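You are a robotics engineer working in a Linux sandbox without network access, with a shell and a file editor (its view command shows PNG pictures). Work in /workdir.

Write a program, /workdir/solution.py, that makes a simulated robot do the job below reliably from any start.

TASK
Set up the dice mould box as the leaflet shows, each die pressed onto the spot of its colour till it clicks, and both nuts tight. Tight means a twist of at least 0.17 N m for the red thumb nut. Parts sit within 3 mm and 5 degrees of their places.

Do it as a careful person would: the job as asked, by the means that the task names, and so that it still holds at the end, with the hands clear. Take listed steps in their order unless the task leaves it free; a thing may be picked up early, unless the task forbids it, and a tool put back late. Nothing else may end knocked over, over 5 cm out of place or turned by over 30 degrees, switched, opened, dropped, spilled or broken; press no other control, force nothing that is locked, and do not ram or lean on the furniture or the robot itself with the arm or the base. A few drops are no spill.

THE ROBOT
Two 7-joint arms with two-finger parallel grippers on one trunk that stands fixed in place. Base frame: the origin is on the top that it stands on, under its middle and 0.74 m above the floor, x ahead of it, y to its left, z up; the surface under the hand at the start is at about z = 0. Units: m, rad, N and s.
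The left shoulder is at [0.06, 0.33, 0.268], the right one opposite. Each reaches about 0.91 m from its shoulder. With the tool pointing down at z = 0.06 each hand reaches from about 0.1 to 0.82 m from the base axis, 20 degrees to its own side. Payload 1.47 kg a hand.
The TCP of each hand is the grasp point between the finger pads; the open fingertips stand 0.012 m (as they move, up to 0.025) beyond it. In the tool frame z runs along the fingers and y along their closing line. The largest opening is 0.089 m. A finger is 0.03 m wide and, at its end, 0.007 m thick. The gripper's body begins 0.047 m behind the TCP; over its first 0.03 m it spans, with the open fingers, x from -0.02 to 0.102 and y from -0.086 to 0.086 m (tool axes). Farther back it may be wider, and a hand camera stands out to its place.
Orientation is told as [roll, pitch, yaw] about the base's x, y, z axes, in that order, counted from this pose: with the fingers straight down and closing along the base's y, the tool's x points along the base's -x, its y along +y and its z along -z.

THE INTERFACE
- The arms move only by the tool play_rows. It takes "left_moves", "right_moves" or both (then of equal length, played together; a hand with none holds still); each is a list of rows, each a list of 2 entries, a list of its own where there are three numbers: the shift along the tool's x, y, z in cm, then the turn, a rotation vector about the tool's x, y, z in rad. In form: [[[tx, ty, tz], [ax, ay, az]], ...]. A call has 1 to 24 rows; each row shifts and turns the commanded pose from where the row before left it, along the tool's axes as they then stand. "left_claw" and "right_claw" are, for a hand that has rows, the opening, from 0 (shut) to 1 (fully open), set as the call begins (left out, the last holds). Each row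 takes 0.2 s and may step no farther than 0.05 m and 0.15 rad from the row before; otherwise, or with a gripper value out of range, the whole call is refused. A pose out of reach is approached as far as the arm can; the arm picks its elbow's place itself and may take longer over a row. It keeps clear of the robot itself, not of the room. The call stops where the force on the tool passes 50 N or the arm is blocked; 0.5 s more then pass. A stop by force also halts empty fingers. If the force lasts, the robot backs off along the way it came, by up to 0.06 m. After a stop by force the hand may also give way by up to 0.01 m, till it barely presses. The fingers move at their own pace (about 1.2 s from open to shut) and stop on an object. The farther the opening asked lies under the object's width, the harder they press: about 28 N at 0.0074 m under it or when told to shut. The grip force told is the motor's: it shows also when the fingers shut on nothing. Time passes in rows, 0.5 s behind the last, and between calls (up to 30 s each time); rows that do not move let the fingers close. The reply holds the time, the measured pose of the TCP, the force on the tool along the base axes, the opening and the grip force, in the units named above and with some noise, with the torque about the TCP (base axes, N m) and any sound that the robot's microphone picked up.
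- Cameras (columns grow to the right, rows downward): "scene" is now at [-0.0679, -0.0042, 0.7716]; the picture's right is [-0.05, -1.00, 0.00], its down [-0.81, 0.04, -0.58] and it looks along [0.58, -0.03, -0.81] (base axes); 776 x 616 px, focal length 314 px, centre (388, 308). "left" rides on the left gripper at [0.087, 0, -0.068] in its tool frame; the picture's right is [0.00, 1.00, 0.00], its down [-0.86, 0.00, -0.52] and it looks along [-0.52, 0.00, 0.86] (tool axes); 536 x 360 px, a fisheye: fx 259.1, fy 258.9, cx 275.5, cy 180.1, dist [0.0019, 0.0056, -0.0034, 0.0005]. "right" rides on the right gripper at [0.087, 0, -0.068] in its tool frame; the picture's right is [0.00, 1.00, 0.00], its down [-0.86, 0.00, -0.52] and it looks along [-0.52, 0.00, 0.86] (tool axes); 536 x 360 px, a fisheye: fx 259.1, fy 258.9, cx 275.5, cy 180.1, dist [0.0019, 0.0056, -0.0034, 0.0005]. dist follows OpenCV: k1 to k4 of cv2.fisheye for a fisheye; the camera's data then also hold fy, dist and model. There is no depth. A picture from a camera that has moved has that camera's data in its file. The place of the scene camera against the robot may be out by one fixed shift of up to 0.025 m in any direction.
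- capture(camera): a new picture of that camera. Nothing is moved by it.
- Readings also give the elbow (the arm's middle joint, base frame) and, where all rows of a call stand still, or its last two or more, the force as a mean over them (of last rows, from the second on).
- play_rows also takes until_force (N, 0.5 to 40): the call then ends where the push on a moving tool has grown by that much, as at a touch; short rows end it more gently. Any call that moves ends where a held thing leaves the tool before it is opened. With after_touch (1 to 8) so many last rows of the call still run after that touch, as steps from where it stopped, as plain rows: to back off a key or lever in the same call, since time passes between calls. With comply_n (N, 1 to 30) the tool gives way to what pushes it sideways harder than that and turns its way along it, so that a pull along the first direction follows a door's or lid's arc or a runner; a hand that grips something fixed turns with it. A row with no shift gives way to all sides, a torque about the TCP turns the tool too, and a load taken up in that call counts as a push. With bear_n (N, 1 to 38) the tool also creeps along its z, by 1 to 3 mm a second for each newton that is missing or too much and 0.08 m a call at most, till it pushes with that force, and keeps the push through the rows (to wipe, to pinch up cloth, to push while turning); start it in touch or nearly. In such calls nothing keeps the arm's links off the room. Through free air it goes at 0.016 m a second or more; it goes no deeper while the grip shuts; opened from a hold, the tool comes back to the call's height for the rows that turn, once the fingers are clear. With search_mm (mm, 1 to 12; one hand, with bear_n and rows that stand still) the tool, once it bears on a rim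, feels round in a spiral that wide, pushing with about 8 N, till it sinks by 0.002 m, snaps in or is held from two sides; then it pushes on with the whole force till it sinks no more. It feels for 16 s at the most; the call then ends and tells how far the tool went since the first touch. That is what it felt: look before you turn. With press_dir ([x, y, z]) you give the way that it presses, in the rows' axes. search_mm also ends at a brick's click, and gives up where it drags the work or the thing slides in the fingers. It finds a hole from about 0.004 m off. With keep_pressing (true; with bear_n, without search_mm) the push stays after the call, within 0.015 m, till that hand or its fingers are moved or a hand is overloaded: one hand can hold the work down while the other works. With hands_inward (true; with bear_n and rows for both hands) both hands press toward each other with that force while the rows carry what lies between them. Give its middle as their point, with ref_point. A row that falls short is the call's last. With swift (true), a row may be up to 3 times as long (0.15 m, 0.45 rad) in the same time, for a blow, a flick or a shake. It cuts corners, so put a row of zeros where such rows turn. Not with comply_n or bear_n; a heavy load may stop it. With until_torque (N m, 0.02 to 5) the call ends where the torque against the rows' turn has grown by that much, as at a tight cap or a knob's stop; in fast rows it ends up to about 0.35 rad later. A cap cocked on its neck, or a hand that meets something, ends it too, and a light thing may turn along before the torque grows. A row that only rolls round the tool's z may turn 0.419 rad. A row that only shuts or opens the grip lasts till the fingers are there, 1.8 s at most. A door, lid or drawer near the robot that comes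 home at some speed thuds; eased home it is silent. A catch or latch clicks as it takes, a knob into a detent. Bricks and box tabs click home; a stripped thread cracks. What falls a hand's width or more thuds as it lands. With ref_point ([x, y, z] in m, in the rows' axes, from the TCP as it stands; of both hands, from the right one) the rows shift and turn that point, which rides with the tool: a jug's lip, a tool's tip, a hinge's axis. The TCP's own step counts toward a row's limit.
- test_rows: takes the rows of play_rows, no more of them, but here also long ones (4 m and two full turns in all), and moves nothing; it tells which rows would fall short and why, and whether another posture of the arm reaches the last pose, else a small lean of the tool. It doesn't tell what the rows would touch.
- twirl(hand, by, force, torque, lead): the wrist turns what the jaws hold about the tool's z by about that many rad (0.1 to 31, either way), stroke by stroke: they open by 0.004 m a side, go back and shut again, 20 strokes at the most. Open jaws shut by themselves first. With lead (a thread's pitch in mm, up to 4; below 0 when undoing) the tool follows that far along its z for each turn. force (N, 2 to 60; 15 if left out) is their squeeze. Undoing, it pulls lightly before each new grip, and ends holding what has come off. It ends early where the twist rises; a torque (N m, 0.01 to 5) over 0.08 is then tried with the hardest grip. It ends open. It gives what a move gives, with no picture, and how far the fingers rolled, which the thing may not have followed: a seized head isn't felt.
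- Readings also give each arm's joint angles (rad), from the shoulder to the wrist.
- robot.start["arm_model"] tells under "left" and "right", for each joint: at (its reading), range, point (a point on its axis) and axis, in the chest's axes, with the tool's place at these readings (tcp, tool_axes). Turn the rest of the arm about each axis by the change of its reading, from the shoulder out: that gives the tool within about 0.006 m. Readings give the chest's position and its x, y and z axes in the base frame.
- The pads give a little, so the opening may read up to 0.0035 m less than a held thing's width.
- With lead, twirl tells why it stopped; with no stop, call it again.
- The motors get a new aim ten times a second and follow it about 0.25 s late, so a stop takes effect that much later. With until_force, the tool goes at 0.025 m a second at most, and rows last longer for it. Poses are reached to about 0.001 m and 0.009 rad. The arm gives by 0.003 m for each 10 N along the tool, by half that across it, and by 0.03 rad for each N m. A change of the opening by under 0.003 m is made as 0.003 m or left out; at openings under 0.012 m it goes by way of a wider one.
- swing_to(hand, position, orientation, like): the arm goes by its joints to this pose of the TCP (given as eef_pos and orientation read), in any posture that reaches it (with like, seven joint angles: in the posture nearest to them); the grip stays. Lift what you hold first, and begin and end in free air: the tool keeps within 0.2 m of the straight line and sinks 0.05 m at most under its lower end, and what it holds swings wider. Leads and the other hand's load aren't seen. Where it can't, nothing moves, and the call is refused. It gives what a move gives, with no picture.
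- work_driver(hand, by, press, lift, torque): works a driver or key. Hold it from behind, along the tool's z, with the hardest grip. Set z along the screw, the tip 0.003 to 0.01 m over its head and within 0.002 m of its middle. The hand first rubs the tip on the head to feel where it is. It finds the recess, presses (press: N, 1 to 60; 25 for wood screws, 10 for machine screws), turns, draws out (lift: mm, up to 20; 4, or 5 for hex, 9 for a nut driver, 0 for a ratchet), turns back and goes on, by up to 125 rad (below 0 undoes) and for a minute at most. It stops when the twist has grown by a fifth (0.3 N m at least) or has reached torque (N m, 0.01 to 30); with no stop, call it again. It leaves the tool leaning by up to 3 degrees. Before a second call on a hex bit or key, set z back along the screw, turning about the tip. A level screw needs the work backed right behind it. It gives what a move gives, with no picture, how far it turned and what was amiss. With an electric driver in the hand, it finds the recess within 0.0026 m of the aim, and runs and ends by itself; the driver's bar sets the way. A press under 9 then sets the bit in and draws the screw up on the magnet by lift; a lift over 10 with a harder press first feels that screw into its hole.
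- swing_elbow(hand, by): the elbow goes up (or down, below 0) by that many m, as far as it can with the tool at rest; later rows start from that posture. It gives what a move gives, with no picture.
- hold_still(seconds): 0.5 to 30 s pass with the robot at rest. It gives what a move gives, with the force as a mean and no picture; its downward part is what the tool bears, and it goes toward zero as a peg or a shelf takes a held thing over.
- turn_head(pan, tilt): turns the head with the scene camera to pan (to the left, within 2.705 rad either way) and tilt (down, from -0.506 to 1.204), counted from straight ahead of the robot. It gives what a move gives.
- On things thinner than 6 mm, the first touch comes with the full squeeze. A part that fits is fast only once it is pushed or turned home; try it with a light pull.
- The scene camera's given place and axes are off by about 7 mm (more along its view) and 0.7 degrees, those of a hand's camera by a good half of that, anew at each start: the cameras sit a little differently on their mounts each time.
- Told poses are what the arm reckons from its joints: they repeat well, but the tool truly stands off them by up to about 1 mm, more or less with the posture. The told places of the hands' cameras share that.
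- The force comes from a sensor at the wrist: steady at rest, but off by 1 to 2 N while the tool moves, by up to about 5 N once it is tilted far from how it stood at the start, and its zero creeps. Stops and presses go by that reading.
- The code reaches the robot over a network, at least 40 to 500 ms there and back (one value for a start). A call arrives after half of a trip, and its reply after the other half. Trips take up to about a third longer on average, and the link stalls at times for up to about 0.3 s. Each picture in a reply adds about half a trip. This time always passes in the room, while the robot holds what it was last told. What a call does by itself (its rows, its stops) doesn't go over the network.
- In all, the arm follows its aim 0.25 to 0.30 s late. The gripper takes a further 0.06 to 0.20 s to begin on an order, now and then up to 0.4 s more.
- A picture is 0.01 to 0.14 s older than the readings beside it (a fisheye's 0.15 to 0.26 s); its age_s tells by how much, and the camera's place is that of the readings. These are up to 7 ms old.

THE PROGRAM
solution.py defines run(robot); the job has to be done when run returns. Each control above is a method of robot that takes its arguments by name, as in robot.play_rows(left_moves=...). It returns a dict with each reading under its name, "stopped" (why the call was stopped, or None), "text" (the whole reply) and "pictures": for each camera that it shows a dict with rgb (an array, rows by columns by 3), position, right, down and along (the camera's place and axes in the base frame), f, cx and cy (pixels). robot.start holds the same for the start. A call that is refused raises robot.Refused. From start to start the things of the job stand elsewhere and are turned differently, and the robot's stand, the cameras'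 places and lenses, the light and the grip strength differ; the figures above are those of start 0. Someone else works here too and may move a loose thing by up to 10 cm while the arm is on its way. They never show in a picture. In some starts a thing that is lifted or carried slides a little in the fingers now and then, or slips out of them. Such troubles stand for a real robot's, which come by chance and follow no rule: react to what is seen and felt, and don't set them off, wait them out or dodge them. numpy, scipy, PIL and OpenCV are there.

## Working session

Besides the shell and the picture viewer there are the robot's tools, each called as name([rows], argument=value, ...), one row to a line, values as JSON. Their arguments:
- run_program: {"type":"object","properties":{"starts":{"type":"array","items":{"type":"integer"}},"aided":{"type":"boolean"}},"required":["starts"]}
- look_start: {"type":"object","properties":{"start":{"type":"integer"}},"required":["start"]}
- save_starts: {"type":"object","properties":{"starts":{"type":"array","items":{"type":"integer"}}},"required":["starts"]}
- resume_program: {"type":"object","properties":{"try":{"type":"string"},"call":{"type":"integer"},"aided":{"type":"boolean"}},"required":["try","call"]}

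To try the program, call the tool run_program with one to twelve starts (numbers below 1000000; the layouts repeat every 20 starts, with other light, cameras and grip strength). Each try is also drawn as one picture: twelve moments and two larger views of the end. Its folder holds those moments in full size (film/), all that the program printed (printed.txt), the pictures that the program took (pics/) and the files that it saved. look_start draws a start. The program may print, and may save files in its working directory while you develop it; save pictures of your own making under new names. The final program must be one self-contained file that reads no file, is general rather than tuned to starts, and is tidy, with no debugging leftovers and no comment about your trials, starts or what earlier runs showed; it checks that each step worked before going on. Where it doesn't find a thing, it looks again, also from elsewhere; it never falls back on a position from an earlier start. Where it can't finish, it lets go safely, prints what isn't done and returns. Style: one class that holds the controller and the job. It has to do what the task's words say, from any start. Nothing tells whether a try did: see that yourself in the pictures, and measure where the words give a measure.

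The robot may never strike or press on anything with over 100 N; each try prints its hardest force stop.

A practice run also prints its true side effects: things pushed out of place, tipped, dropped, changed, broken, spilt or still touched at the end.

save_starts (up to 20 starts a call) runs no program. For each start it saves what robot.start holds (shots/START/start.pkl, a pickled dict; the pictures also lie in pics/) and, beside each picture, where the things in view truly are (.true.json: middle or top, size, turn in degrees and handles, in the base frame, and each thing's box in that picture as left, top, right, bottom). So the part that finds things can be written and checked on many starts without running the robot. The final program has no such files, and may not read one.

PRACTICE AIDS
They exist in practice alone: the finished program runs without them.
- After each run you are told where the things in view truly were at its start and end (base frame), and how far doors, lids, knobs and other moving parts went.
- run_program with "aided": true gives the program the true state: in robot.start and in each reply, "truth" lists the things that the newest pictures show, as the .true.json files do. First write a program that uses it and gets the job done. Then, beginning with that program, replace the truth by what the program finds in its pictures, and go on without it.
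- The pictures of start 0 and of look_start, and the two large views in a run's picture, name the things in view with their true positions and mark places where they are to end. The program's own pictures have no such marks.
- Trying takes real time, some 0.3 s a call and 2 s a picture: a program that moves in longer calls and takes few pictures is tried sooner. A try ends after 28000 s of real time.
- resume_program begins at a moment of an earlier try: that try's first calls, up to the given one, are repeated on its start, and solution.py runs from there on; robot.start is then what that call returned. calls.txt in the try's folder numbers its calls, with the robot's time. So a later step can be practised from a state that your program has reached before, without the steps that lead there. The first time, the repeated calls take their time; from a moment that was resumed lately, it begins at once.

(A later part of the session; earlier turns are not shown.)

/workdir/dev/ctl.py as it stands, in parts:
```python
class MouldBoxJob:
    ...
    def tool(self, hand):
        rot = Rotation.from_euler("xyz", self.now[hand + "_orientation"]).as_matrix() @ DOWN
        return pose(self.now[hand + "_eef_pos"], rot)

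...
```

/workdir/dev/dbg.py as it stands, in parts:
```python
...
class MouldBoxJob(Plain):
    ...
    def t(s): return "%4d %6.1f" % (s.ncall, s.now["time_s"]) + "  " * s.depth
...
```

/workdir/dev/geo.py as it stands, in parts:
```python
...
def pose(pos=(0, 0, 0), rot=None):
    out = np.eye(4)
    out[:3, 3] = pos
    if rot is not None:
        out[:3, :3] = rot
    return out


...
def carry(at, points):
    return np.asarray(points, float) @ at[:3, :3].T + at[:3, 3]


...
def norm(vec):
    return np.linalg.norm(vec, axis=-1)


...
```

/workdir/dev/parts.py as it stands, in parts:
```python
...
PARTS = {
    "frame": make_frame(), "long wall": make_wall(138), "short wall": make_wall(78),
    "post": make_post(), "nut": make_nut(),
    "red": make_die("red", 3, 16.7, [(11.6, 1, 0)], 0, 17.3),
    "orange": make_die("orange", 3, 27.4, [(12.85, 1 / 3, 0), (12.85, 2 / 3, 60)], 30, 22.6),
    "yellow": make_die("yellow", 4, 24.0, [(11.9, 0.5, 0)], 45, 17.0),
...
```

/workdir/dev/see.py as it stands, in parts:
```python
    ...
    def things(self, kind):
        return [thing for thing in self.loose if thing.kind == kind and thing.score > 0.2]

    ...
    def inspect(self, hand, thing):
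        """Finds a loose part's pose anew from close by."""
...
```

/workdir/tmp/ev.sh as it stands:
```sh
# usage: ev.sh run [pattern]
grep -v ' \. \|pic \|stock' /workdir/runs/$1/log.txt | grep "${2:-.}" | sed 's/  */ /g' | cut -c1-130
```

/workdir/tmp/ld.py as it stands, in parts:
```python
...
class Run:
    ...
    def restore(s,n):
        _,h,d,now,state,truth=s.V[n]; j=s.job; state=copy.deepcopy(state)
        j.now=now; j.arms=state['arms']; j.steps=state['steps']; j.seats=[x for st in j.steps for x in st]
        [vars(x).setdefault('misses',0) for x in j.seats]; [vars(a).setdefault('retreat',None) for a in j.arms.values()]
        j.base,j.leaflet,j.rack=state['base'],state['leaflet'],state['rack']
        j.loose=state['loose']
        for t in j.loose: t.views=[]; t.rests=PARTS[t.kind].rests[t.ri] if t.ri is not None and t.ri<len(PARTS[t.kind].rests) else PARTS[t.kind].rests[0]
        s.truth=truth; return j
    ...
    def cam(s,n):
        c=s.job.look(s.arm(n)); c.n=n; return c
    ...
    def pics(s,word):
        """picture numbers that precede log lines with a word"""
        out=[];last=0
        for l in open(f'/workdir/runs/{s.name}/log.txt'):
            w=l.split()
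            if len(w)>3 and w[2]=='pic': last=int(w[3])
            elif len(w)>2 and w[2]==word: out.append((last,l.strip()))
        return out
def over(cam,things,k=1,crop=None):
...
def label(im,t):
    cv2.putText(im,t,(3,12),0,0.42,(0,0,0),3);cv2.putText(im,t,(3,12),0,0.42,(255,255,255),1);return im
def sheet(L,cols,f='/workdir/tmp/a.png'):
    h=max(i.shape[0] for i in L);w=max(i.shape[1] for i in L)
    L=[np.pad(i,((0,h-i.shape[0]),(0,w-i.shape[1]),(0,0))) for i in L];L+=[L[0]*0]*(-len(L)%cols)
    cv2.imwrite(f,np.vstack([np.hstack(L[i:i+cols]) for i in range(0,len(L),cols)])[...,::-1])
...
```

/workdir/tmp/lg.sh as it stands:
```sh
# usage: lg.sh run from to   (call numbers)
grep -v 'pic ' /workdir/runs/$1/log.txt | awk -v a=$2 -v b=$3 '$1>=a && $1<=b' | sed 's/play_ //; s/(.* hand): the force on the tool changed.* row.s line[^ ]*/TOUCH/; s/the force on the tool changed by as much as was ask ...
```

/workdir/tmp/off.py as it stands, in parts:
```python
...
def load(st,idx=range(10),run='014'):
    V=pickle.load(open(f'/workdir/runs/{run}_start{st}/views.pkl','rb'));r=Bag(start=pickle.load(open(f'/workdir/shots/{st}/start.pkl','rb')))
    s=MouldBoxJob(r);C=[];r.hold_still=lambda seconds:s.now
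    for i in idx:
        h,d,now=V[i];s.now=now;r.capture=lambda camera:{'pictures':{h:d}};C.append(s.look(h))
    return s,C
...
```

```bash
cd /workdir; sh tmp/lg.sh 022_start11 784 803 130; sh tmp/lg.sh 022_start11 857 878 130; sh tmp/lg.sh 022_start11 1086 1096 220;  sh tmp/lg.sh 022_start11 1146 1186 200 | grep twirl
```

```text
 784 1197.3 . r 2 [579.2 -94.9 206.6] F [-0.2 -0.8 0.3] w24.4 
 784 1197.3 fill nut
 784 1197.3 choose nut right True 0.6 [615.8 98.1 27.6] open 41
 786 1200.0 . r 7 _claw=0.46 [615.8 97.6 76.6] F [-0.3 -0.9 0.5] w41.1 
 788 1201.1 inspect nut 0.59 [-1.1 -2.8 0. ] truth 
 788 1201.1 choose nut right True 0.3 [614.7 95.3 27.6] open 41
 790 1202.8 . r 4 _claw=0.46 [615.4 94.9 77.3] F [-0.5 -0.7 0.6] w41.1 
 792 1203.9 inspect nut 0.58 [ 0.1 -0.6 0. ] truth 
 792 1203.9 choose nut right True 0.2 [614.9 94.6 27.6] open 41
 794 1205.6 . r 4 _claw=0.46 [614.9 94.5 77.7] F [-0.4 -0.9 0.5] w41.1 
 796 1206.6 inspect nut 0.62 [ 0.2 -0.2 -0. ] truth 
 796 1206.6 choose nut right True 0.1 [615. 94.5 27.6] open 41
 797 1207.9 . r 2 _claw=0.46 [615.5 93.9 68.2] F [-0.3 -0.7 0.8] w41.1 
 798 1211.1 . r 13 force=5 [615.7 94.8 29.5] F [-0.3 -0.9 0.6] w41.1 
 799 1212.7 . r 1 _claw=0 [615. 93.7 27.2] F [-0.2 -0.9 0.6] w0.0 
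 800 1214.1 . r 1 _claw=0.46 [615. 93.7 27.2] F [-0.2 -0.9 0.6] w41.1 
 801 1215.5 . r 4 [615.2 94.1 77.4] F [-0.3 -0.6 0.5] w41.1 
 801 1215.5 !! fill the fingers did not get the nut part
 801 1215.5 free_hands
 803 1217.1 . r 4 [615. 94.1 117.3] F [-0.2 -0.7 0.7] w41.1 
 857 1277.5 . r 1 _claw=0 [644.6 34.8 28.1] F [-0.2 -0.8 0.7] w25.2 
 857 1277.5 put_in right nut
 859 1281.2 . r 11 [ 638.8 -193.4 138.1] F [-0.3 -0.7 0.3] w25.2 
 861 1282.3 base True 0.64 [-0.8 -1. 0. ] 5.3
 861 1282.3 load nut 1 False 0.44 [-3.8 0.1 -0. -0.1 -0.8 -0. ] truth 
 863 1287.4 . l 17 _claw=0.67 [587.1 4.1 310.5] F [-0.1 0. 1. ] w59.9 q-0.2,0.3,0.8,1.6,0.1,1.0
 867 1293.5 . l 17 [305.7 535.8 340.7] F [ 1.1 -0.7 0.8] w59.9 q-0.6,-0.5,-0.1,2.2,-0.0,1.5
 867 1293.5 side 1 base 0.62 [ 0.9 -0.5 -1.8 1.7 -0.6 -4.1] cpu 0.3
 867 1293.5 load nut 2 True 0.46 [-2.7 0.1 -1.6 -0. -1.5 -0. ]|0.45 [ -2. 0.1 -2.2 -0.2 -91.9 -0.1]|0.01 [-0.1 0. -0.1 -0. -6.6 -0
 867 1293.5 lower_in right 0.008
 868 1295.4 . r 6 force=5 [ 640.5 -192.1 119.2] F [-0.2 -0.5 0.4] w25.2 
 869 1296.2 . r 1 [ 640.2 -192.8 119.2] F [-0.5 -0.6 0.4] w25.2 
 870 1297.9 . r 9 force=4 [ 640.7 -193.2 116.2] F [-0.5 -0.8 1.1] w25.2 row 6 (right hand): TOUCH
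 871 1311.8 . r 2 ear_n=8 ch_mm=3 [ 645.3 -185.5 101.8] F [-0.3 -0.8 7.7] w25.2 row 2 (right hand): SANK; the commanded pose is no
 872 1312.6 . r 1 force=5 [ 645. -185.6 102.2] F [-0.3 -0.4 0.3] w25.2 
 872 1312.6 lower_in -> True
 873 1313.6 . r 1 _claw=0.35 [ 645.2 -185.4 102.6] F [-0.5 -0.5 0.4] w30.7 
 874 1315.0 . r 3 [ 644.9 -185.5 137.6] F [-0.4 -0.6 0.7] w30.7 
 874 1315.0 feel_top right 0 0.012
 875 1316.3 . r 1 _claw=0.13 [ 643. -187. 128.8] F [-0.4 -0.5 0.7] w11.8 
 876 1317.1 . r 1 _claw=0.13 [ 643. -187. 128.9] F [-0.5 -0.5 0.6] w11.8 
 877 1320.3 . r 12 force=3 [ 643.4 -186.9 114.4] F [-0.7 -0.6 1.2] w11.8 row 12 (right hand): TOUCH
 877 1320.3 feel_top -> -0.0034671543004018562
 878 1321.3 . r 2 [ 642.9 -186.5 144.7] F [-0.6 -0.6 0.4] w11.8 
 878 1321.3 !! put_in the nut part is not home
 878 1321.3 !! fill the nut part is not home
 878 1321.3 free_hands
1087 1867.3 . r 6 _claw=0.45 [ 635.6 -197.8 147.2] F [-0.1 0.2 -0.3] w41.1 
1090 1869.6 . r 2 [ 633.4 -198. 116.8] F [ 0. 0.1 -0.2] w40.7 
1091 1870.4 . r 1 [ 633.5 -198.2 117.6] F [-0.3 0.2 -0.2] w41.1 
1092 1872.0 . r 5 force=5 [ 633.4 -197.8 102.7] F [ 0.2 -0.1 -0.2] w40.7 
1093 1902.6 . twirl r 0 by=19 force=15 orque=0.23 lead=1 [ 634. -197. 100.9] F [-0.1 -0. -0.7] w37.4 it turns too hard, or the strokes slip, at about 0.21 N m 5.934 
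1094 1903.9 . r 1 _claw=0.45 [ 634. -196.9 100.9] F [ 0. 0. -0.6] w40.3 
1095 1904.9 . r 2 [ 633.6 -197.4 131. ] F [ 0. -0.1 -0.7] w40.3 
1095 1904.9 turn_nut -> (0.944425432307307, False)
1095 1904.9 free_hands
1154 1995.5 . twirl l 0 by=19 force=15 orque=0.23 lead=1 [465.6 -73.9 100.7] F [ 1.1 -0.9 1.4] w37.7 the twist at the wrist rose to the torque asked for 3.543 
1168 2026.9 . twirl r 0 by=19 force=15 orque=0.23 lead=1 [ 634.3 -197.2 101.1] F [0.2 0.1 0.1] w37.4 the twist at the wrist rose to the torque asked for 0.209 
1183 2067.7 . twirl l 0 by=19 force=15 orque=0.23 lead=1 [465.1 -73.7 100.8] F [ 1.3 -1.1 1.3] w37.7 the twist at the wrist rose to the torque asked for 1.012 
```

```bash
cd /workdir; export OMP_NUM_THREADS=1 OPENBLAS_NUM_THREADS=1; cat > tmp/z18.py <<'E'
exec(open('/workdir/tmp/ld.py').read())
r=Run('022_start11');L=[];sh=PARTS['nut'].shape
for n,l in r.pics('inspect'):
    if ' nut ' in l and len(L)<4:
        j=r.restore(n+1 if False else n);c=r.cam(n);t=min(j.things('nut'),key=lambda t:norm(t.pose[:3,3]-c.tool[:3,3]));t.views=[];j.inspect(c.hand,t)
        L.append(label(over(c,[(sh,t.pose)],3,(carry(t.pose,[0,0,.006]),44)),'%d %.2f'%(n,t.score)))
for n,l in r.pics('load'):
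    if ' nut 1' in l:
        j=r.restore(n);c=r.cam(n);T=c.tool@j.arms[c.hand].load.hold
        L.append(label(over(c,[(sh,T)],3,(carry(T,[0,0,.006]),44)),'%d held'%n))
sheet(L,4)
E
timeout 300 python tmp/z18.py
```

```text
(no output)
```

View /workdir/tmp/a.png

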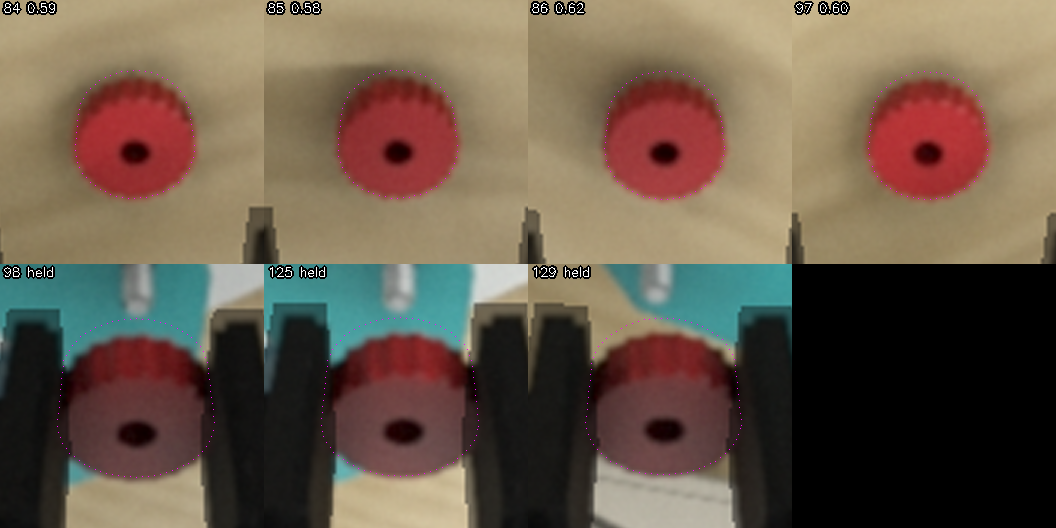

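```bash
cd /workdir; sh tmp/lg.sh 022_start11 1005 1029 120 | grep -v choose; sh tmp/lg.sh 022_start11 1038 1073 120 | grep -v choose; sh tmp/ev.sh 019_start0 | sed -n '/fill nut/,$p' | grep "load\|feel_top ->"
```

```text
1005 1470.7 . r 9 _claw=0.46 [400.5 -46.1 77.1] F [-0.2 -0.7 0.1] w41.1 
1007 1471.7 inspect nut 0.59 [-0.4 -0.2 0. ] truth 
1008 1473.0 . r 1 _claw=0.46 [399.6 -46.5 67.4] F [ 0. -0.5 0.3] w41.1 
1009 1476.2 . r 13 force=5 [399.8 -46.3 27.7] F [ 0. -0.7 0.3] w41.1 
1010 1477.6 . r 1 _claw=0 [399.8 -46.3 27.6] F [ 0.1 -0.8 0.3] w24.4 
1010 1477.6 put_in right nut
1012 1481.5 . r 15 [ 637.4 -197.1 137.3] F [ 0.3 -0.7 0.4] w24.4 q0.3,0.5,-0.1,1.6,0.0,1.0
1014 1482.5 base True 0.64 [-1.1 -1.1 0. ] 6.0
1014 1482.5 load nut 1 False 0.32 [-3.4 0. -0. -0.1 0.1 -0. ] truth 
1016 1487.7 . l 17 _claw=0.67 [585.6 1. 309.7] F [0.2 0.1 1.5] w59.6 q-0.0,0.3,0.6,1.6,0.2,1.0
1020 1493.0 . l 17 [305.2 536.4 340.8] F [ 1.2 -0.5 1.1] w59.6 q-0.4,-0.6,-0.2,2.2,-0.1,1.5
1020 1493.0 side 1 base 0.62 [ 0.8 -0.8 -1.7 1.5 -0.6 -4.2] cpu 0.3
1020 1493.0 load nut 2 True 0.35 [-2.2 0.1 -1.8 0. -0.3 -0. ]|0.36 [ -1.3 0.1 -2.9 -0.2 -14.4 -0. ]|0.02 [ 0. 0. 0.1 -0.
1020 1493.0 lower_in right 0.008
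1021 1494.8 . r 6 force=5 [ 638.1 -196.1 118.8] F [ 0.1 -0.5 0.3] w24.4 
1022 1496.5 . r 9 force=4 [ 638.2 -196. 116. ] F [ 0.3 -0.3 0.8] w24.4 row 6 (right hand): TOUCH
1023 1504.6 . r 2 ear_n=8 ch_mm=3 [ 633.9 -197.7 107.7] F [-0.3 -1.2 7.5] w24.4 row 2 (right hand): SANK; the commanded 
1024 1505.7 . r 2 force=5 [ 633.9 -197.7 107.7] F [ 0.3 -0.5 0.9] w24.4 row 2 (right hand): TOUCH
1024 1505.7 lower_in -> True
1025 1507.2 . r 1 _claw=0.34 [ 633.9 -197.7 107.7] F [ 0.1 -0.5 0.5] w30.3 
1026 1508.4 . r 3 [ 633.2 -197.4 142.5] F [ 0.1 -0.5 0.1] w30.3 
1026 1508.4 feel_top right 0.0018910404374418571 0.012
1027 1509.8 . r 1 _claw=0.13 [ 631.9 -198.3 131.7] F [ 0. -0.8 0.3] w11.5 
1028 1510.6 . r 1 _claw=0.13 [ 632. -198.3 131.7] F [-0.1 -0.7 0.3] w11.5 
1029 1513.0 . r 13 force=3 [ 631.7 -198.6 120.1] F [-0.4 -0.7 1.2] w11.5 row 10 (right hand): TOUCH
1029 1513.0 feel_top -> 0.0022328456995981405
1038 1521.8 inspect nut 0.58 [ 0.3 -0.1 -0. ] truth 
1039 1522.9 . r 1 _claw=0.46 [355.7 209.7 69.1] F [ 0. -0.3 0.4] w41.4 
1040 1526.1 . r 13 force=5 [355.5 210.2 28.8] F [-0.1 -0.4 0.2] w41.4 
1041 1527.5 . r 1 _claw=0 [355.5 210.2 28.6] F [-0.2 -0.5 0.2] w25.2 
1041 1527.5 put_in right nut
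1043 1530.8 . r 13 [467.7 -75.8 139.2] F [-0.1 -0.4 -0.2] w25.2 
1045 1531.9 base True 0.66 [0.2 0.8 0. ] -6.9
1045 1531.9 load nut 1 False 0.45 [-3.4 0.1 -0. -0.1 -1.5 -0. ] truth 
1047 1535.5 . l 13 _claw=0.67 [414.4 121.7 310.4] F [0.3 0.3 1.5] w59.6 
1051 1540.2 . l 13 [304.9 536.5 341. ] F [ 1.3 -0.7 1. ] w59.6 
1051 1540.2 side 1 base 0.52 [ 1.1 -0.6 -0.5 -0.4 2.1 -0.3] cpu 0.4
1051 1540.2 load nut 2 True 0.42 [-2.3 0. -1.3 -0. -1.9 -0. ]|0.47 [ -1.9 0.1 -1. -0.2 -141.1 -0.1]|0.02 [ 0.2 -0. 0.4 0
1051 1540.2 lower_in right 0.008
1052 1542.1 . r 6 force=5 [470.5 -72.2 120.2] F [-0.1 -0.4 0.3] w25.2 
1053 1542.9 . r 1 [470.5 -73.8 120. ] F [-0.1 -0.3 0.4] w25.2 
1054 1544.6 . r 9 force=4 [470.9 -73.5 116.2] F [-0.1 -0.6 0.9] w25.2 row 6 (right hand): TOUCH
1055 1551.7 . r 2 ear_n=8 ch_mm=3 [465.7 -74.3 108.2] F [-0.3 -1.5 7.3] w25.2 row 2 (right hand): SANK; the commanded po
1056 1553.0 . r 2 force=5 [465.7 -74.3 108.2] F [ 0.6 -0.5 0.9] w25.2 row 2 (right hand): TOUCH
1056 1553.0 lower_in -> True
1057 1554.6 . r 1 _claw=0.35 [465.6 -74.3 108.2] F [ 0.1 -0.3 0.4] w31.1 
1058 1555.8 . r 3 [465.3 -74.8 143.3] F [-0.1 -0.5 0.2] w31.1 
1058 1555.8 feel_top right 0.0009338559908469019 0.012
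1059 1557.1 . r 1 _claw=0.13 [462.9 -75.6 130.7] F [ 0. -0.4 0.4] w11.8 
1060 1557.9 . r 1 _claw=0.13 [463. -75.6 130.8] F [ 0. -0.4 0.4] w11.8 
1061 1560.3 . r 12 force=3 [463.2 -75.3 120.2] F [ 0.2 -0.2 0.9] w11.8 row 9 (right hand): TOUCH
1061 1560.3 feel_top -> 0.0023328456995981434
1062 1561.3 . r 2 [462.5 -75.9 150.1] F [-0.3 -0.3 -0.2] w11.8 
1062 1561.3 turn_nut nut 5.0
1064 1563.4 . r 6 _claw=0.45 [ 634.9 -197.9 152.6] F [-0.1 -0.3 0.1] w40.0 
1067 1565.6 . r 2 [ 633.4 -198.3 122.4] F [ 0.2 -0.2 0.5] w40.0 
1068 1566.6 . r 1 [ 633.2 -197.4 123.1] F [ 0.1 -0.5 0.3] w40.0 
1069 1568.2 . r 5 force=5 [ 633. -197.6 107.9] F [ 0.2 -0.4 0.4] w40.0 
1070 1634.6 . twirl r 0 by=19 force=15 orque=0.23 lead=1 [ 633.9 -197. 104.7] F [ 0.2 -0.3 -0. ] w37.7 18.85 
1071 1686.0 . twirl r 0 by=13 force=15 orque=0.23 lead=1 [ 633.9 -197. 102. ] F [0.2 0.1 0.2] w37.4 12.566 
1072 1687.3 . r 1 _claw=0.45 [ 633.9 -197. 101.9] F [0.2 0.1 0.2] w40.3 
1073 1688.3 . r 2 [ 634.4 -197.5 132.1] F [ 0.1 -0.1 -0.5] w40.3 
1073 1688.3 turn_nut -> (5.000011692174985, False)
1073 1688.3 turn_nut nut 9
 668 1105.7 load nut 1 True 0.43 [-0.5 0.1 0. -0.3 -0.4 -0. ] truth 
 677 1119.3 feel_top -> 0.0010328456995981478
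 687 1134.8 load nut 1 True 0.43 [-0.7 0. -0. -0.1 -0.6 -0. ] truth 
 697 1150.2 feel_top -> 0.0007328456995981392
```

```bash
cd /workdir; ls; wc -l dev/*.py; df -h . | tail -1; cat dev/mk.sh
```

```text
__pycache__
dev
old
pics
runs
shots
solution.py
start0
tmp
   293 dev/ctl.py
    91 dev/dbg.py
   122 dev/geo.py
   500 dev/job.py
   169 dev/parts.py
    26 dev/probe.py
   386 dev/see.py
   250 dev/vis.py
  1837 total
/dev/vda        252G  2.9G   79G   4% /
#!/bin/sh
# usage: mk.sh [debug files...]
cd /workdir/dev; cat geo.py vis.py parts.py ctl.py see.py job.py "$@" > /workdir/solution.py; python -m py_compile /workdir/solution.py && wc -l /workdir/solution.py
```

```bash
cd /workdir; cat dev/job.py
```

```text
    # ------------------------------------------------------------------ choosing

    @staticmethod
    def grasps(thing):
        """Ways to take a part: a grip that is ready for its seat if it stands upright, and pinches from above."""
        part = PARTS[thing.kind]
        at = max((thing.pose @ flip for flip in part.flips), key=lambda at: at[2, 2])
        upright, pinches, ways = bool(at[2, 2] > 0.8), part.pinches, []
        if upright:
            ways = [Bag(kind=thing.kind, tool=at @ grip, hold=inv(grip), width=part.width, ready=True, upright=True,
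                        cost=40 * (1 + grip[2, 2])) for grip in part.grips]
            pinches = [(carry(grip, UP * (finger_tip(part.width) - 8 * MM)), grip[:3, 1], part.width, 4) for grip in part.grips]
        floor, rot = carry(at, part.shape.points)[:, 2].min(), at[:3, :3]
        for (point, across, width, cost), sign, lean in itertools.product(pinches, (1, -1)[:2 - upright], (0.3, -0.3, 0)[:3 - upright]):
            line = sign * (rot @ across if across is not None else unit(np.cross(rot[:, 2], UP + 0.01 * rot[:, 0])))
            if abs(line[2]) < 0.6:
                along = turn(line * lean) @ unit(line * line[2] - UP)
                tool = pose(carry(at, point), np.c_[np.cross(line, along), line, along])
                tips = carry(tool, grid((-15 * MM, 15 * MM), (-width / 2 - 0.012, width / 2 + 0.012), (0,)))
                depth = min(8 * MM, (tips[:, 2].min() - floor - MM) / -along[2])
                tool = backed(tool, finger_tip(width) - depth)
                behind = carry(inv(tool) @ at, part.middle)[0] < -2 * MM
                if depth > min(0.15 * width, carry(at, point)[2] - floor - 1.5 * MM):
                    ways.append(Bag(kind=thing.kind, tool=tool, hold=inv(tool) @ at, width=width, ready=False,
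                                    upright=upright, cost=cost + 2 * abs(lean) + 0.8 * behind))
        return ways

    @staticmethod
    def rough_grasps(thing):
        """Ways to take a small part anyhow, only to bring it to a better place."""
        part, ways = PARTS[thing.kind], []
        cloud, middle = carry(thing.pose, part.shape.cloud), carry(thing.pose, part.middle)
        floor = cloud[:, 2].min()
        for yaw, lean in itertools.product(np.arange(16) * np.pi / 8, (0, 0.35, -0.35, 0.65, -0.65)):
            tool = pose(middle, turn(UP * yaw) @ turn(LEFT * lean) @ DOWN) @ pose(-AHEAD * 14 * MM * lean)
            local = carry(inv(tool), cloud)
            sides = local[abs(local[:, 0]) < 15 * MM, 1]
            width, lowest = np.ptp(sides), tool[2, 3] - 15 * MM * abs(np.sin(lean))
            depth = min(5 * MM, (lowest - floor - MM) / np.cos(lean))
            tool = tool @ pose([0, sides.min() + width / 2, depth - finger_tip(width)])
            if width < 0.05 and depth > 0:
                ways.append(Bag(kind=thing.kind, tool=tool, hold=inv(tool) @ thing.pose, width=width, ready=False,
                                upright=True, cost=4 + abs(lean) + 100 * width))
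        return ways

    def seating(self, hand, seat, hold, points):
        """The easiest of a part's like poses in its seat for a hand that holds it so."""
        part = PARTS[seat.kind]
        costs = [self.strain(hand, self.base @ seat.pose @ spin @ inv(hold), part.width + 6 * MM, points) for spin in part.spins]
        return Bag(cost=min(costs), goal=seat.pose @ part.spins[np.argmin(costs)])

    def choose(self, seat, things, hands):
        """The easiest way for one of some hands to fetch one of some parts for a seat."""
        grips, everything, ways = PARTS[seat.kind].grips, self.obstacles(), []
        reach = {(hand, k): min(self.seating(hand, seat, inv(grip), everything).cost, 8)
                 for hand in HANDS for k, grip in enumerate(grips if seat.kind == "frame" else grips[:1])}
        things = [thing for thing in things if not thing.rests] or things
        for grasps in (self.grasps, self.rough_grasps)[:1 + (norm(PARTS[seat.kind].shape.points).max() < 0.06)]:
            for thing in things if min((way.cost for way in ways), default=np.inf) > 13 else ():
                points = self.obstacles(thing)
                for (k, way), hand, play in itertools.product(enumerate(grasps(thing)), hands, (16, 8)):
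                    onward = reach.get((hand, k), reach[hand, 0]) if way.ready else 3 + reach[OTHER[hand], 0]
                    shift, angle = apart(self.tool(hand), way.tool)
                    cost = way.cost + onward + 0.5 * (play < 16) + shift + 0.25 * angle + 2 * max(0.4 - thing.score, 0)
                    cost += self.strain(hand, way.tool, way.width + play * MM, points)
                    cost += sum(2.5 + 2 * (apart(tool, way.tool)[1] < 0.2) for tool in self.misses if apart(tool, way.tool)[0] < 0.015)
                    ways.append(Bag(**{**vars(way), "cost": cost}, thing=thing, hand=hand, opening=way.width + play * MM))
        best = Bag(cost=35)
        for way in sorted(ways, key=lambda way: way.cost):
            if way.cost < best.cost and not way.upright and not self.second_grips(way)[1]:
                way.cost += 5
            best = way if way.cost < best.cost else best
        if best.cost == 35:
            raise RuntimeError(f"no {seat.kind} part is in reach")
        return best

    def room_at(self, x, y):
        """How far the table is bare round a point."""
        return self.free_table[abs(MAP_X - x).argmin(), abs(MAP_Y - y).argmin()]

    def second_grips(self, load):
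        """The end of a held part that is the freer, and the grips on it that clear the hand, each with a cost."""
        part = PARTS[load.kind]
        cloud = np.vstack([self.hand_cloud(load.width + extra) for extra in (0, 12 * MM)])
        gaps = np.array([[box_gap(gripper_boxes(part.width + 12 * MM), carry(inv(load.hold @ flip @ grip), cloud))
                          for grip in part.grips] for flip in part.flips])
        flip, gaps = part.flips[gaps.max(1).argmax()], gaps[gaps.max(1).argmax()]
        return flip, [(grip, 1.5 * max(1 - gap / (4 * MM), 0) + 10 * (1 + grip[2, 2])) for grip, gap in zip(part.grips, gaps) if gap > 0.3 * MM]

    def plan_meeting(self, giver):
        """Where a hand offers its load, and the other's grip on it; None if the hands would clash."""
        taker, load = OTHER[giver], self.arms[giver].load
        part, points = PARTS[load.kind], self.obstacles()
        flip, grips = self.second_grips(load)
        if not grips:
            return None
        facing = (load.hold @ flip @ part.grips[0])[:3, 2]
        across = unit(UP - facing)
        side = unit(np.cross(UP + facing - 0.05 * AHEAD, across))
        here, middle = self.tool(giver)[:3, 3], carry(load.hold, part.middle)
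        places = [(norm(here[:2] - (x, y)) + 25 * max(0.07 - self.room_at(x, y), 0), x, y)
                  for x in np.arange(0.24, 0.66, 0.05) for y in np.arange(-0.45, 0.46, 0.05)]
        options = sorted((cost + 9 * z + 0.6 * abs(yaw) + 0.7 * abs(roll), x, y, z, yaw, roll) for cost, x, y in places
                         for z in (0.045, 0.075, 0.11, 0.17) for yaw in (0, 0.4, -0.4, 0.8, -0.8) for roll in (0, 0.4, -0.4, 1.57, -1.57))
        best, tried = Bag(cost=9), 0
        for cost, x, y, z, yaw, roll in options:
            if cost > best.cost - 0.9 or tried > (200 if best.cost < 9 else 3000):
                break
            rot = (turn(UP * (yaw - SIDE[giver] * np.pi / 2)) @ turn(AHEAD * (np.pi + roll))
                   @ np.array([across, side, np.cross(across, side)]))
            offer = pose((x, y, z) - rot @ middle, rot)
            second = offer @ load.hold @ flip
            if all(norm(tool[:3, 3] - 0.3 * tool[:3, 2] - self.arms[hand].points[0]) < 0.72
                   for hand, tool in ((giver, offer), (taker, second @ grips[0][0]))):
                tried += 1
                cost += self.strain(giver, offer, load.width + 12 * MM, points, 20 * MM, load)
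                for grip, squeeze in grips if cost < best.cost else ():
                    total = cost + squeeze + self.strain(taker, second @ grip, part.width + 12 * MM, points, 20 * MM)
                    if total < best.cost:
                        best = Bag(cost=total, offer=offer, flip=flip, grip=grip)
        return best if best.cost < 9 else None

    # ------------------------------------------------------------------ handling

    def approach(self, hand, tool):
        """Brings the open fingers round a part, and gives up if they meet anything on the way."""
        if self.move(hand, tool, 4 * MM, until_force=5):
            if apart(self.tool(hand), tool)[0] > 7 * MM:
                self.move(hand, backed(self.arms[hand].aim, 0.03))
                raise RuntimeError("the fingers met something")
            self.sink(hand, tool, 3)
            self.move(hand, backed(self.arms[hand].aim, MM))

    def sink(self, hand, target, force, step=1.5 * MM):
        """Goes slowly towards a pose till a touch; tells whether there was one."""
        start = self.arms[hand].aim
        count = int(apart(start, target)[0] / step) + 1
        poses = [pose(point, target[:3, :3]) for point in np.linspace(start[:3, 3], target[:3, 3], count + 1)[1:]]
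        return self.play(hand, poses, until_force=force)

    def take(self, hand, way):
        """Shuts the fingers on a part and notes how it sits in them."""
        opening = self.arms[hand].opening
        self.grip(hand, 0)
        if not 0.6 * min(way.width, 0.02 if way.upright else 1) < self.width(hand) < way.width + 3.5 * MM:
            self.let_go(hand, opening)
            raise RuntimeError(f"the fingers did not get the {way.kind} part")
        off = inv(self.tool(hand)) @ way.tool
        hold = pose(off[:3, 3] * [1, 0, 1], turn(turn_vec(off[:3, :3]) * LEFT)) @ way.hold
        self.arms[hand].load = Bag(kind=way.kind, hold=hold, width=self.width(hand), ready=way.ready,
                                   upright=way.upright, taken=way.tool)

    def let_go(self, hand, opening, back=0.05):
        self.arms[hand].load = None
        self.grip(hand, opening)
        self.move(hand, backed(self.arms[hand].aim, back), 0.02)

    def fetch(self, seat):
        """Picks up a part for a seat; gives the hand that holds it. A grasp that fails is avoided later."""
        way = self.choose(seat, self.things(seat.kind), HANDS)
        hand, thing = way.hand, way.thing
        self.park(OTHER[hand])
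        try:
            if "wall" in thing.kind and way.upright and not thing.views:
                sides = [backed(way.tool, 0.06) @ pose(LEFT * side) for side in (0.07, -0.07)]
                side = min(sides, key=lambda view: self.strain(hand, view, way.opening, self.obstacles(), 20 * MM))
                thing.views = [self.alone(self.look_from(hand, side, way.opening), thing.kind, thing)]
            for _ in range(3):
                view = backed(way.tool, 0.05)
                self.travel(hand, view, way.opening)
                self.inspect(hand, thing)
                way = self.choose(seat, [thing], [hand])
                shift, angle = apart(view, backed(way.tool, 0.05))
                if shift < 10 * MM and angle < 0.4:
                    break
            self.move(hand, backed(way.tool, 0.04), opening=way.opening)
            self.approach(hand, way.tool)
            self.take(hand, way)
        except RuntimeError:
            self.misses.append(way.tool)
            seat.misses += 1
            raise
        self.loose = [other for other in self.loose if other is not thing]
        return hand

    def hand_over(self, giver, meeting):
        """Passes a part to the other hand, which takes it ready for its seat."""
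        taker, load = OTHER[giver], self.arms[giver].load
        part = PARTS[load.kind]

        def target():
            return self.tool(giver) @ load.hold @ meeting.flip @ meeting.grip

        self.travel(giver, meeting.offer)
        cams = [self.look(giver)]
        self.refit_load(giver, cams)
        self.travel(taker, backed(target(), 0.06), part.width + 12 * MM)
        self.move(taker, backed(target(), 0.035))
        if not self.refit_load(giver, cams + [self.look(taker)]):
            raise RuntimeError(f"the {load.kind} part sits askew in the fingers")
        self.move(taker, backed(target(), 0.025))
        self.trim(taker, backed(target(), 0.025))
        self.approach(taker, self.arms[taker].aim @ pose(UP * 0.025))
        self.take(taker, Bag(kind=load.kind, tool=target(), hold=inv(meeting.grip), width=part.width, ready=True, upright=True))
        self.let_go(giver, load.width + 12 * MM)
        self.park(giver)

    def set_down(self, hand):
        """Puts a load on the bare table where both hands reach it; an upright wall or a nut on its rim is tipped over."""
        load = self.arms[hand].load
        part, points = PARTS[load.kind], self.obstacles()
        rot = load.hold[:3, :3].T if load.ready else load.taken[:3, :3]
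        tipped = "wall" in load.kind if load.upright else load.kind == "nut"
        if tipped:
            rot = DOWN @ turn(AHEAD * 0.6 if load.upright else LEFT * 1.05 * np.sign(load.hold[0, 2]))
        held = carry(pose(rot=rot) @ load.hold, part.shape.points)
        fingers = carry(pose(rot=rot), self.hand_cloud(load.width))
        middle = (held.min(0) + held.max(0)) / 2
        over = pose([-middle[0], -middle[1], -min(held[:, 2].min(), fingers[:, 2].min())], rot)
        room = norm((held - middle)[:, :2]).max() + 0.05
        spots = sorted((30 * max(room - self.room_at(x, y), 0) + norm(self.tool(hand)[:2, 3] - (x, y))
                        + sum(12 * max(abs(norm(arm.points[0, :2] - (x, y)) - 0.47) - 0.13, 0) for arm in self.arms.values())
                        + 12 * max(0.28 - x, 0), x, y)
                       for x in np.arange(0.1, 0.75, 0.025) for y in np.arange(-0.5, 0.5, 0.025) if self.room_at(x, y) > room - 0.04)
        options = [(cost, flat_pose(x, y, yaw)) for cost, x, y in spots[:40] for yaw in np.arange(8) * np.pi / 4]
        costs = [cost + self.strain(hand, spot @ over, load.width + 12 * MM, points, 15 * MM)
                 + 100 * max(0.03 - box_gap(np.c_[held.min(0), held.max(0)].reshape(1, 6) , carry(inv(spot @ pose(over[:3, 3])), points)), 0)
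                 for cost, spot in options]
        if min(costs, default=np.inf) == np.inf:
            raise RuntimeError("there is no room to set a part down")
        spot = options[np.argmin(costs)][1]
        self.travel(hand, raised(spot @ over, 0.02))
        self.sink(hand, raised(spot @ over, -3 * MM), 2.5)
        at = self.tool(hand) @ load.hold
        self.let_go(hand, load.width + 12 * MM)
        if tipped:
            return self.survey(load.kind)
        rests = min(part.rests, key=lambda rests: min(abs(rests[0].pose[2, 2] - (at @ flip)[2, 2]) for flip in part.flips))
        self.loose.append(Bag(kind=load.kind, pose=at, score=1, rests=rests, views=[]))

    def press(self, hand, most):
        """Pushes straight down, step by step, till a click or the most force; the arm's give is allowed for."""
        arm, clicks, zero, start = self.arms[hand], self.clicks, self.force(hand), self.tool(hand)
        tool, points, axes = self.forward(hand, self.joints(hand))
        jac = np.c_[np.cross(axes, tool[:3, 3] - points), axes]
        give = JOINT_GIVE * jac[:, 2] @ jac + np.r_[TOOL_GIVE * UP, 0, 0, 0]
        for _ in range(10):
            push = self.force(hand) - zero
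            if self.clicks > clicks or push[2] > most - 2 or self.tool(hand)[2, 3] < start[2, 3] - 6 * MM:
                break
            step = -min(7, most - push[2]) * give + np.r_[1.5 * TOOL_GIVE * push[:2], 0, 0, 0, 0]
            if self.play(hand, [pose(arm.aim[:3, 3] + step[:3], turn(step[3:]) @ arm.aim[:3, :3])] * 2, expect="blocked"):
                break
        self.move(hand, pose(self.tool(hand)[:3, 3], start[:3, :3]), 6 * MM)

    def feel_top(self, hand, kind, place, above):
        """Touches the top of a part in its seat with the fingertips; gives how far it stands above where it should."""
        opening, level = PARTS[kind].crown
        tool = tool_down(place[:3, 3] + UP * (level + finger_tip(opening)), heading(self.tool(hand)[:3, 1]) - np.pi / 2)
        self.move(hand, raised(tool, above + 0.012), opening=opening)
        self.grip(hand, opening)
        touched = self.sink(hand, raised(tool, -5 * MM), 3)
        return self.tool(hand)[2, 3] - tool[2, 3] if touched else -np.inf

    def slot_in(self, hand, tool, entry):
        """Lowers a wall into its grooves. It pecks round for them, since a dragging wall would upset the posts."""
        for shift in np.array([(0, 0), (0, 0.7), (0, -0.7), (1.1, 0), (-1.1, 0), (0, 1.5), (0, -1.5)]) * MM:
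            start = raised(tool @ pose([*shift, 0]), entry + 5 * MM)
            if self.move(hand, start, 4 * MM, until_force=4):
                return False
            self.trim(hand, start)
            bottom = raised(self.arms[hand].aim, -entry - 8 * MM)
            if not self.sink(hand, raised(bottom, entry - 4 * MM), 3):
                self.sink(hand, bottom, 5, 2.5 * MM)
            if self.tool(hand)[2, 3] - tool[2, 3] < entry - 16 * MM:
                return True
            self.lift(hand, start[2, 3] - self.tool(hand)[2, 3], 6 * MM)
        return False

    def lower_in(self, hand, tool, entry):
        """Lowers a part into its seat, feeling for the mouth if it lands on the rim; tells whether it went in."""
        def height():
            return self.tool(hand)[2, 3] - tool[2, 3]

        clicks = self.clicks
        if self.move(hand, raised(tool, entry + 5 * MM), 4 * MM, until_force=5):
            return False
        self.trim(hand, raised(tool, entry + 5 * MM))
        bottom = raised(self.arms[hand].aim, -entry - 5 * MM)
        touched = self.sink(hand, raised(bottom, max(entry - 8 * MM, -3 * MM)), 4)
        for _ in range(3):
            if not touched:
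                here = self.arms[hand].aim
                self.sink(hand, raised(here, bottom[2, 3] - 3 * MM - here[2, 3]), 5, 2.5 * MM)
            before = height()
            if before < 3.3 * MM or self.clicks > clicks:
                return True
            held = self.play(hand, [self.arms[hand].aim] * 2, expect="", bear_n=8, search_mm=3)
            self.arms[hand].aim, touched = self.tool(hand), False
            if before - height() < MM:
                return held and before < 4.5 * MM
        return height() < 3.3 * MM or self.clicks > clicks

    def insert(self, hand, seat, goal):
        """Brings the load over its seat, looks at both and lowers it in; gives the hand's pose for it."""
        part, load, wall = PARTS[seat.kind], self.arms[hand].load, "wall" in seat.kind
        hover = 0.045 if seat.kind in SPOTS else part.entry + 0.022
        self.travel(hand, raised(self.base @ goal @ inv(load.hold), hover))
        for attempt in range(3):
            cam = self.look(hand)
            if not self.refit_base([cam]):
                raise RuntimeError("the base is not where it was")
            if wall or not self.refit_load(hand, [cam]) or attempt:
                cams = [cam] + self.side_view(hand)
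                if not self.refit_load(hand, cams) and cams[1:]:
                    raise RuntimeError(f"the {seat.kind} part sits askew in the fingers")
            tool = self.base @ goal @ inv(load.hold)
            if (self.slot_in if wall else self.lower_in)(hand, tool, part.entry):
                return tool
            self.move(hand, raised(tool, hover), 0.015)
        raise RuntimeError(f"the {seat.kind} part does not go into its seat")

    def put_in(self, hand, seat):
        """Sets the load into its seat. A die is home once it has clicked, whatever happens next."""
        load, clicks, die = self.arms[hand].load, self.clicks, seat.kind in SPOTS
        goal = self.seating(hand, seat, load.hold, self.obstacles()).goal
        try:
            tool = self.insert(hand, seat, goal)
            if die and self.clicks == clicks:
                self.press(hand, 20)
            above = max(self.tool(hand)[2, 3] - tool[2, 3], 0)
            place = pose([*(self.tool(hand) @ load.hold)[:2, 3], goal[2, 3]])
            self.let_go(hand, max(load.width + 6 * MM, 12 * MM), 0.035)
            if self.snap_home(hand, seat, place, above, clicks) if die else self.press_home(hand, seat, place, above):
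                seat.filled = goal
        finally:
            if die and self.clicks > clicks:
                seat.filled = goal
        self.lift(hand, 0.03)
        if seat.filled is None:
            raise RuntimeError(f"the {seat.kind} part is not home")

    def snap_home(self, hand, seat, place, above, clicks):
        """Presses a die that has not clicked yet harder than a grip could, its point caught between the fingertips."""
        for force in (38, 42, 45):
            if self.clicks == clicks:
                there = abs(self.feel_top(hand, seat.kind, place, above) + MM) < 3.3 * MM
                if there and self.clicks == clicks:
                    self.press(hand, force)
                self.let_go(hand, 18 * MM, 0.015)
                if not there:
                    return False
        seat.doubtful = self.clicks == clicks
        return True

    def press_home(self, hand, seat, place, above):
        """Makes sure that a part that was let go is home, and presses it down with the fingertips if it is not."""
        if seat.kind == "frame":
            self.lift(hand, 0.05)
            return self.frame_is_on([self.look(hand)])
        if seat.kind == "nut":
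            return abs(self.feel_top(hand, seat.kind, place, above)) < 2.5 * MM
        for _ in range(4):
            height = self.feel_top(hand, seat.kind, place, above)
            if height < 0.6 * MM:
                break
            self.press(hand, 12)
            above = height
        return -4 * MM < height < 0.6 * MM

    def fill(self, seat):
        """Takes a part to a seat, or as near as a place on the table from where it can go on."""
        hand = self.fetch(seat)
        for passes in range(3):
            load = self.arms[hand].load
            if load.ready and self.seating(hand, seat, load.hold, self.obstacles()).cost < 12:
                return self.put_in(hand, seat)
            meeting = passes < 2 and (not load.upright or "wall" in seat.kind) and self.plan_meeting(hand)
            if not meeting:
                self.misses.append(load.taken)
                return self.set_down(hand)
            self.hand_over(hand, meeting)
            hand = OTHER[hand]

    def turn_nut(self, seat, turns):
        """Turns a nut down by at most so many turns; gives the turns made and whether it came tight."""
        part, points = PARTS["nut"], self.obstacles(seat)
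        hand, grip = min(itertools.product(HANDS, part.grips),
                         key=lambda way: self.strain(way[0], self.base @ seat.filled @ way[1], 0.04, points))
        self.park(OTHER[hand])
        self.travel(hand, raised(self.base @ seat.filled @ grip, 0.045), 0.04)
        found = fit([self.look(hand)], [part.shape], self.base @ seat.filled, (2, 2, 0.3, 0, 0, 0))
        if found.score < 0.25:
            seat.filled = None
            raise RuntimeError("a nut is not on its rod")
        self.move(hand, raised(found.pose @ grip, 0.015))
        self.trim(hand, raised(found.pose @ grip, 0.015))
        self.approach(hand, raised(self.arms[hand].aim, -0.015))
        made, stop = 0, ""
        while turns - made > 0.05 and not stop:
            stop = self.call("twirl", hand=hand, by=min(turns - made, 3) * 2 * np.pi, force=15, torque=NUT_TORQUE, lead=THREAD_PITCH)
            made += max(self.now["fingers rolled"] / 2 / np.pi, 0 if stop else 0.1)
        self.arms[hand].aim = self.tool(hand)
        seat.filled = raised(seat.filled, -made * THREAD_PITCH * MM)
        self.let_go(hand, 0.04, 0.03)
        return made, "torque asked" in stop

    def tighten(self):
        """Runs one nut nearly down, so that the other cannot lever the frame up, then tightens them in turn."""
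        first, second = self.steps[-1]
        if first.filled[2, 3] > first.pose[2, 3] - MM:
            self.turn_nut(first, THREAD_LENGTH / THREAD_PITCH - 1)
        firm = 0
        for seat in (second, first) * 3:
            made, tight = self.turn_nut(seat, 9)
            if not tight:
                raise RuntimeError("a nut does not come tight")
            firm = firm + 1 if made < 0.25 else 1
            if firm > 1 and seat is second or firm > 2:
                break
        self.tight = True

    # ------------------------------------------------------------------ the job

    def get_ready(self):
        """Finds the base and the leaflet, and calibrates both cameras."""
        for hand in HANDS:
            self.lift(hand, 0.37 - self.tool(hand)[2, 3], opening=0.0)
        for hand in HANDS:
            self.swing(hand, self.station(hand, *PARK))
        cams = []
        for stations in (STATIONS, MORE_STATIONS):
            cams += self.tour(stations)
            self.find_leaflet(cams)
            self.find_base(cams)
            if self.base is not None and self.leaflet is not None:
                break
        if self.base is None:
            raise RuntimeError("the base cannot be found")
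        for hand in HANDS:
            cams += self.calibrate(hand, cams)
            self.park(hand)
        self.survey(self.seats[0].kind, [self.without_fingers(self.mounted(cam)) for cam in cams])

    def free_hands(self):
        """Backs out of a block, sets down what the hands hold and parks them."""
        for hand, arm in self.arms.items():
            arm.aim, retreat, arm.retreat = self.tool(hand), arm.retreat, None
            if arm.load and self.width(hand) < 0.6 * arm.load.width:
                arm.load = None
            if retreat is not None:
                self.move(hand, retreat, 0.015)
        if all(arm.load for arm in self.arms.values()):
            giver = max(HANDS, key=lambda hand: not self.arms[hand].load.ready)
            self.let_go(giver, self.arms[giver].load.width + 12 * MM)
        for hand in sorted(HANDS, key=lambda hand: self.arms[hand].load is not None):
            arm = self.arms[hand]
            if arm.aim[2, 3] < 0.2 and self.in_reach(hand, [backed(arm.aim, 0.04)]):
                self.move(hand, backed(arm.aim, 0.04), 0.015)
            if arm.load:
                self.set_down(hand)
            self.park(hand)

    def give_up(self):
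        """Leaves the hands empty and clear as best it can."""
        for _ in range(3):
            try:
                return self.free_hands()
            except RuntimeError as setback:
                print("Setback:", setback)

    def next_seat(self):
        return next((seat for seat in self.seats if seat.filled is None), None)

    def work(self):
        """Does the leaflet's steps in their order; after a setback it looks at everything afresh."""
        rounds, troubled = 0, False
        while not self.tight and rounds < sum(seat.filled is not None for seat in self.seats) + SPARE_ROUNDS:
            seat, rounds = self.next_seat(), rounds + 1
            try:
                if self.free_table is None:
                    self.get_ready()
                elif troubled:
                    self.free_hands()
                    self.survey(seat.kind if seat else "nut", wary=bool(seat and seat.misses % 3 == 2))
                    seat = self.next_seat()
                troubled = False
                self.fill(seat) if seat else self.tighten()
            except RuntimeError as setback:
                print("Setback:", setback)
                troubled = True
        self.give_up()
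        missing = [f"the {seat.kind} part" for seat in self.seats if seat.filled is None]
        missing += [f"the click of the {seat.kind} die" for seat in self.seats if seat.doubtful]
        missing += ["tightening the nuts"] * (not self.tight)
        print(f"Not done: {', '.join(missing)}." if missing else "Done.")


def run(robot):
    MouldBoxJob(robot).work()
```

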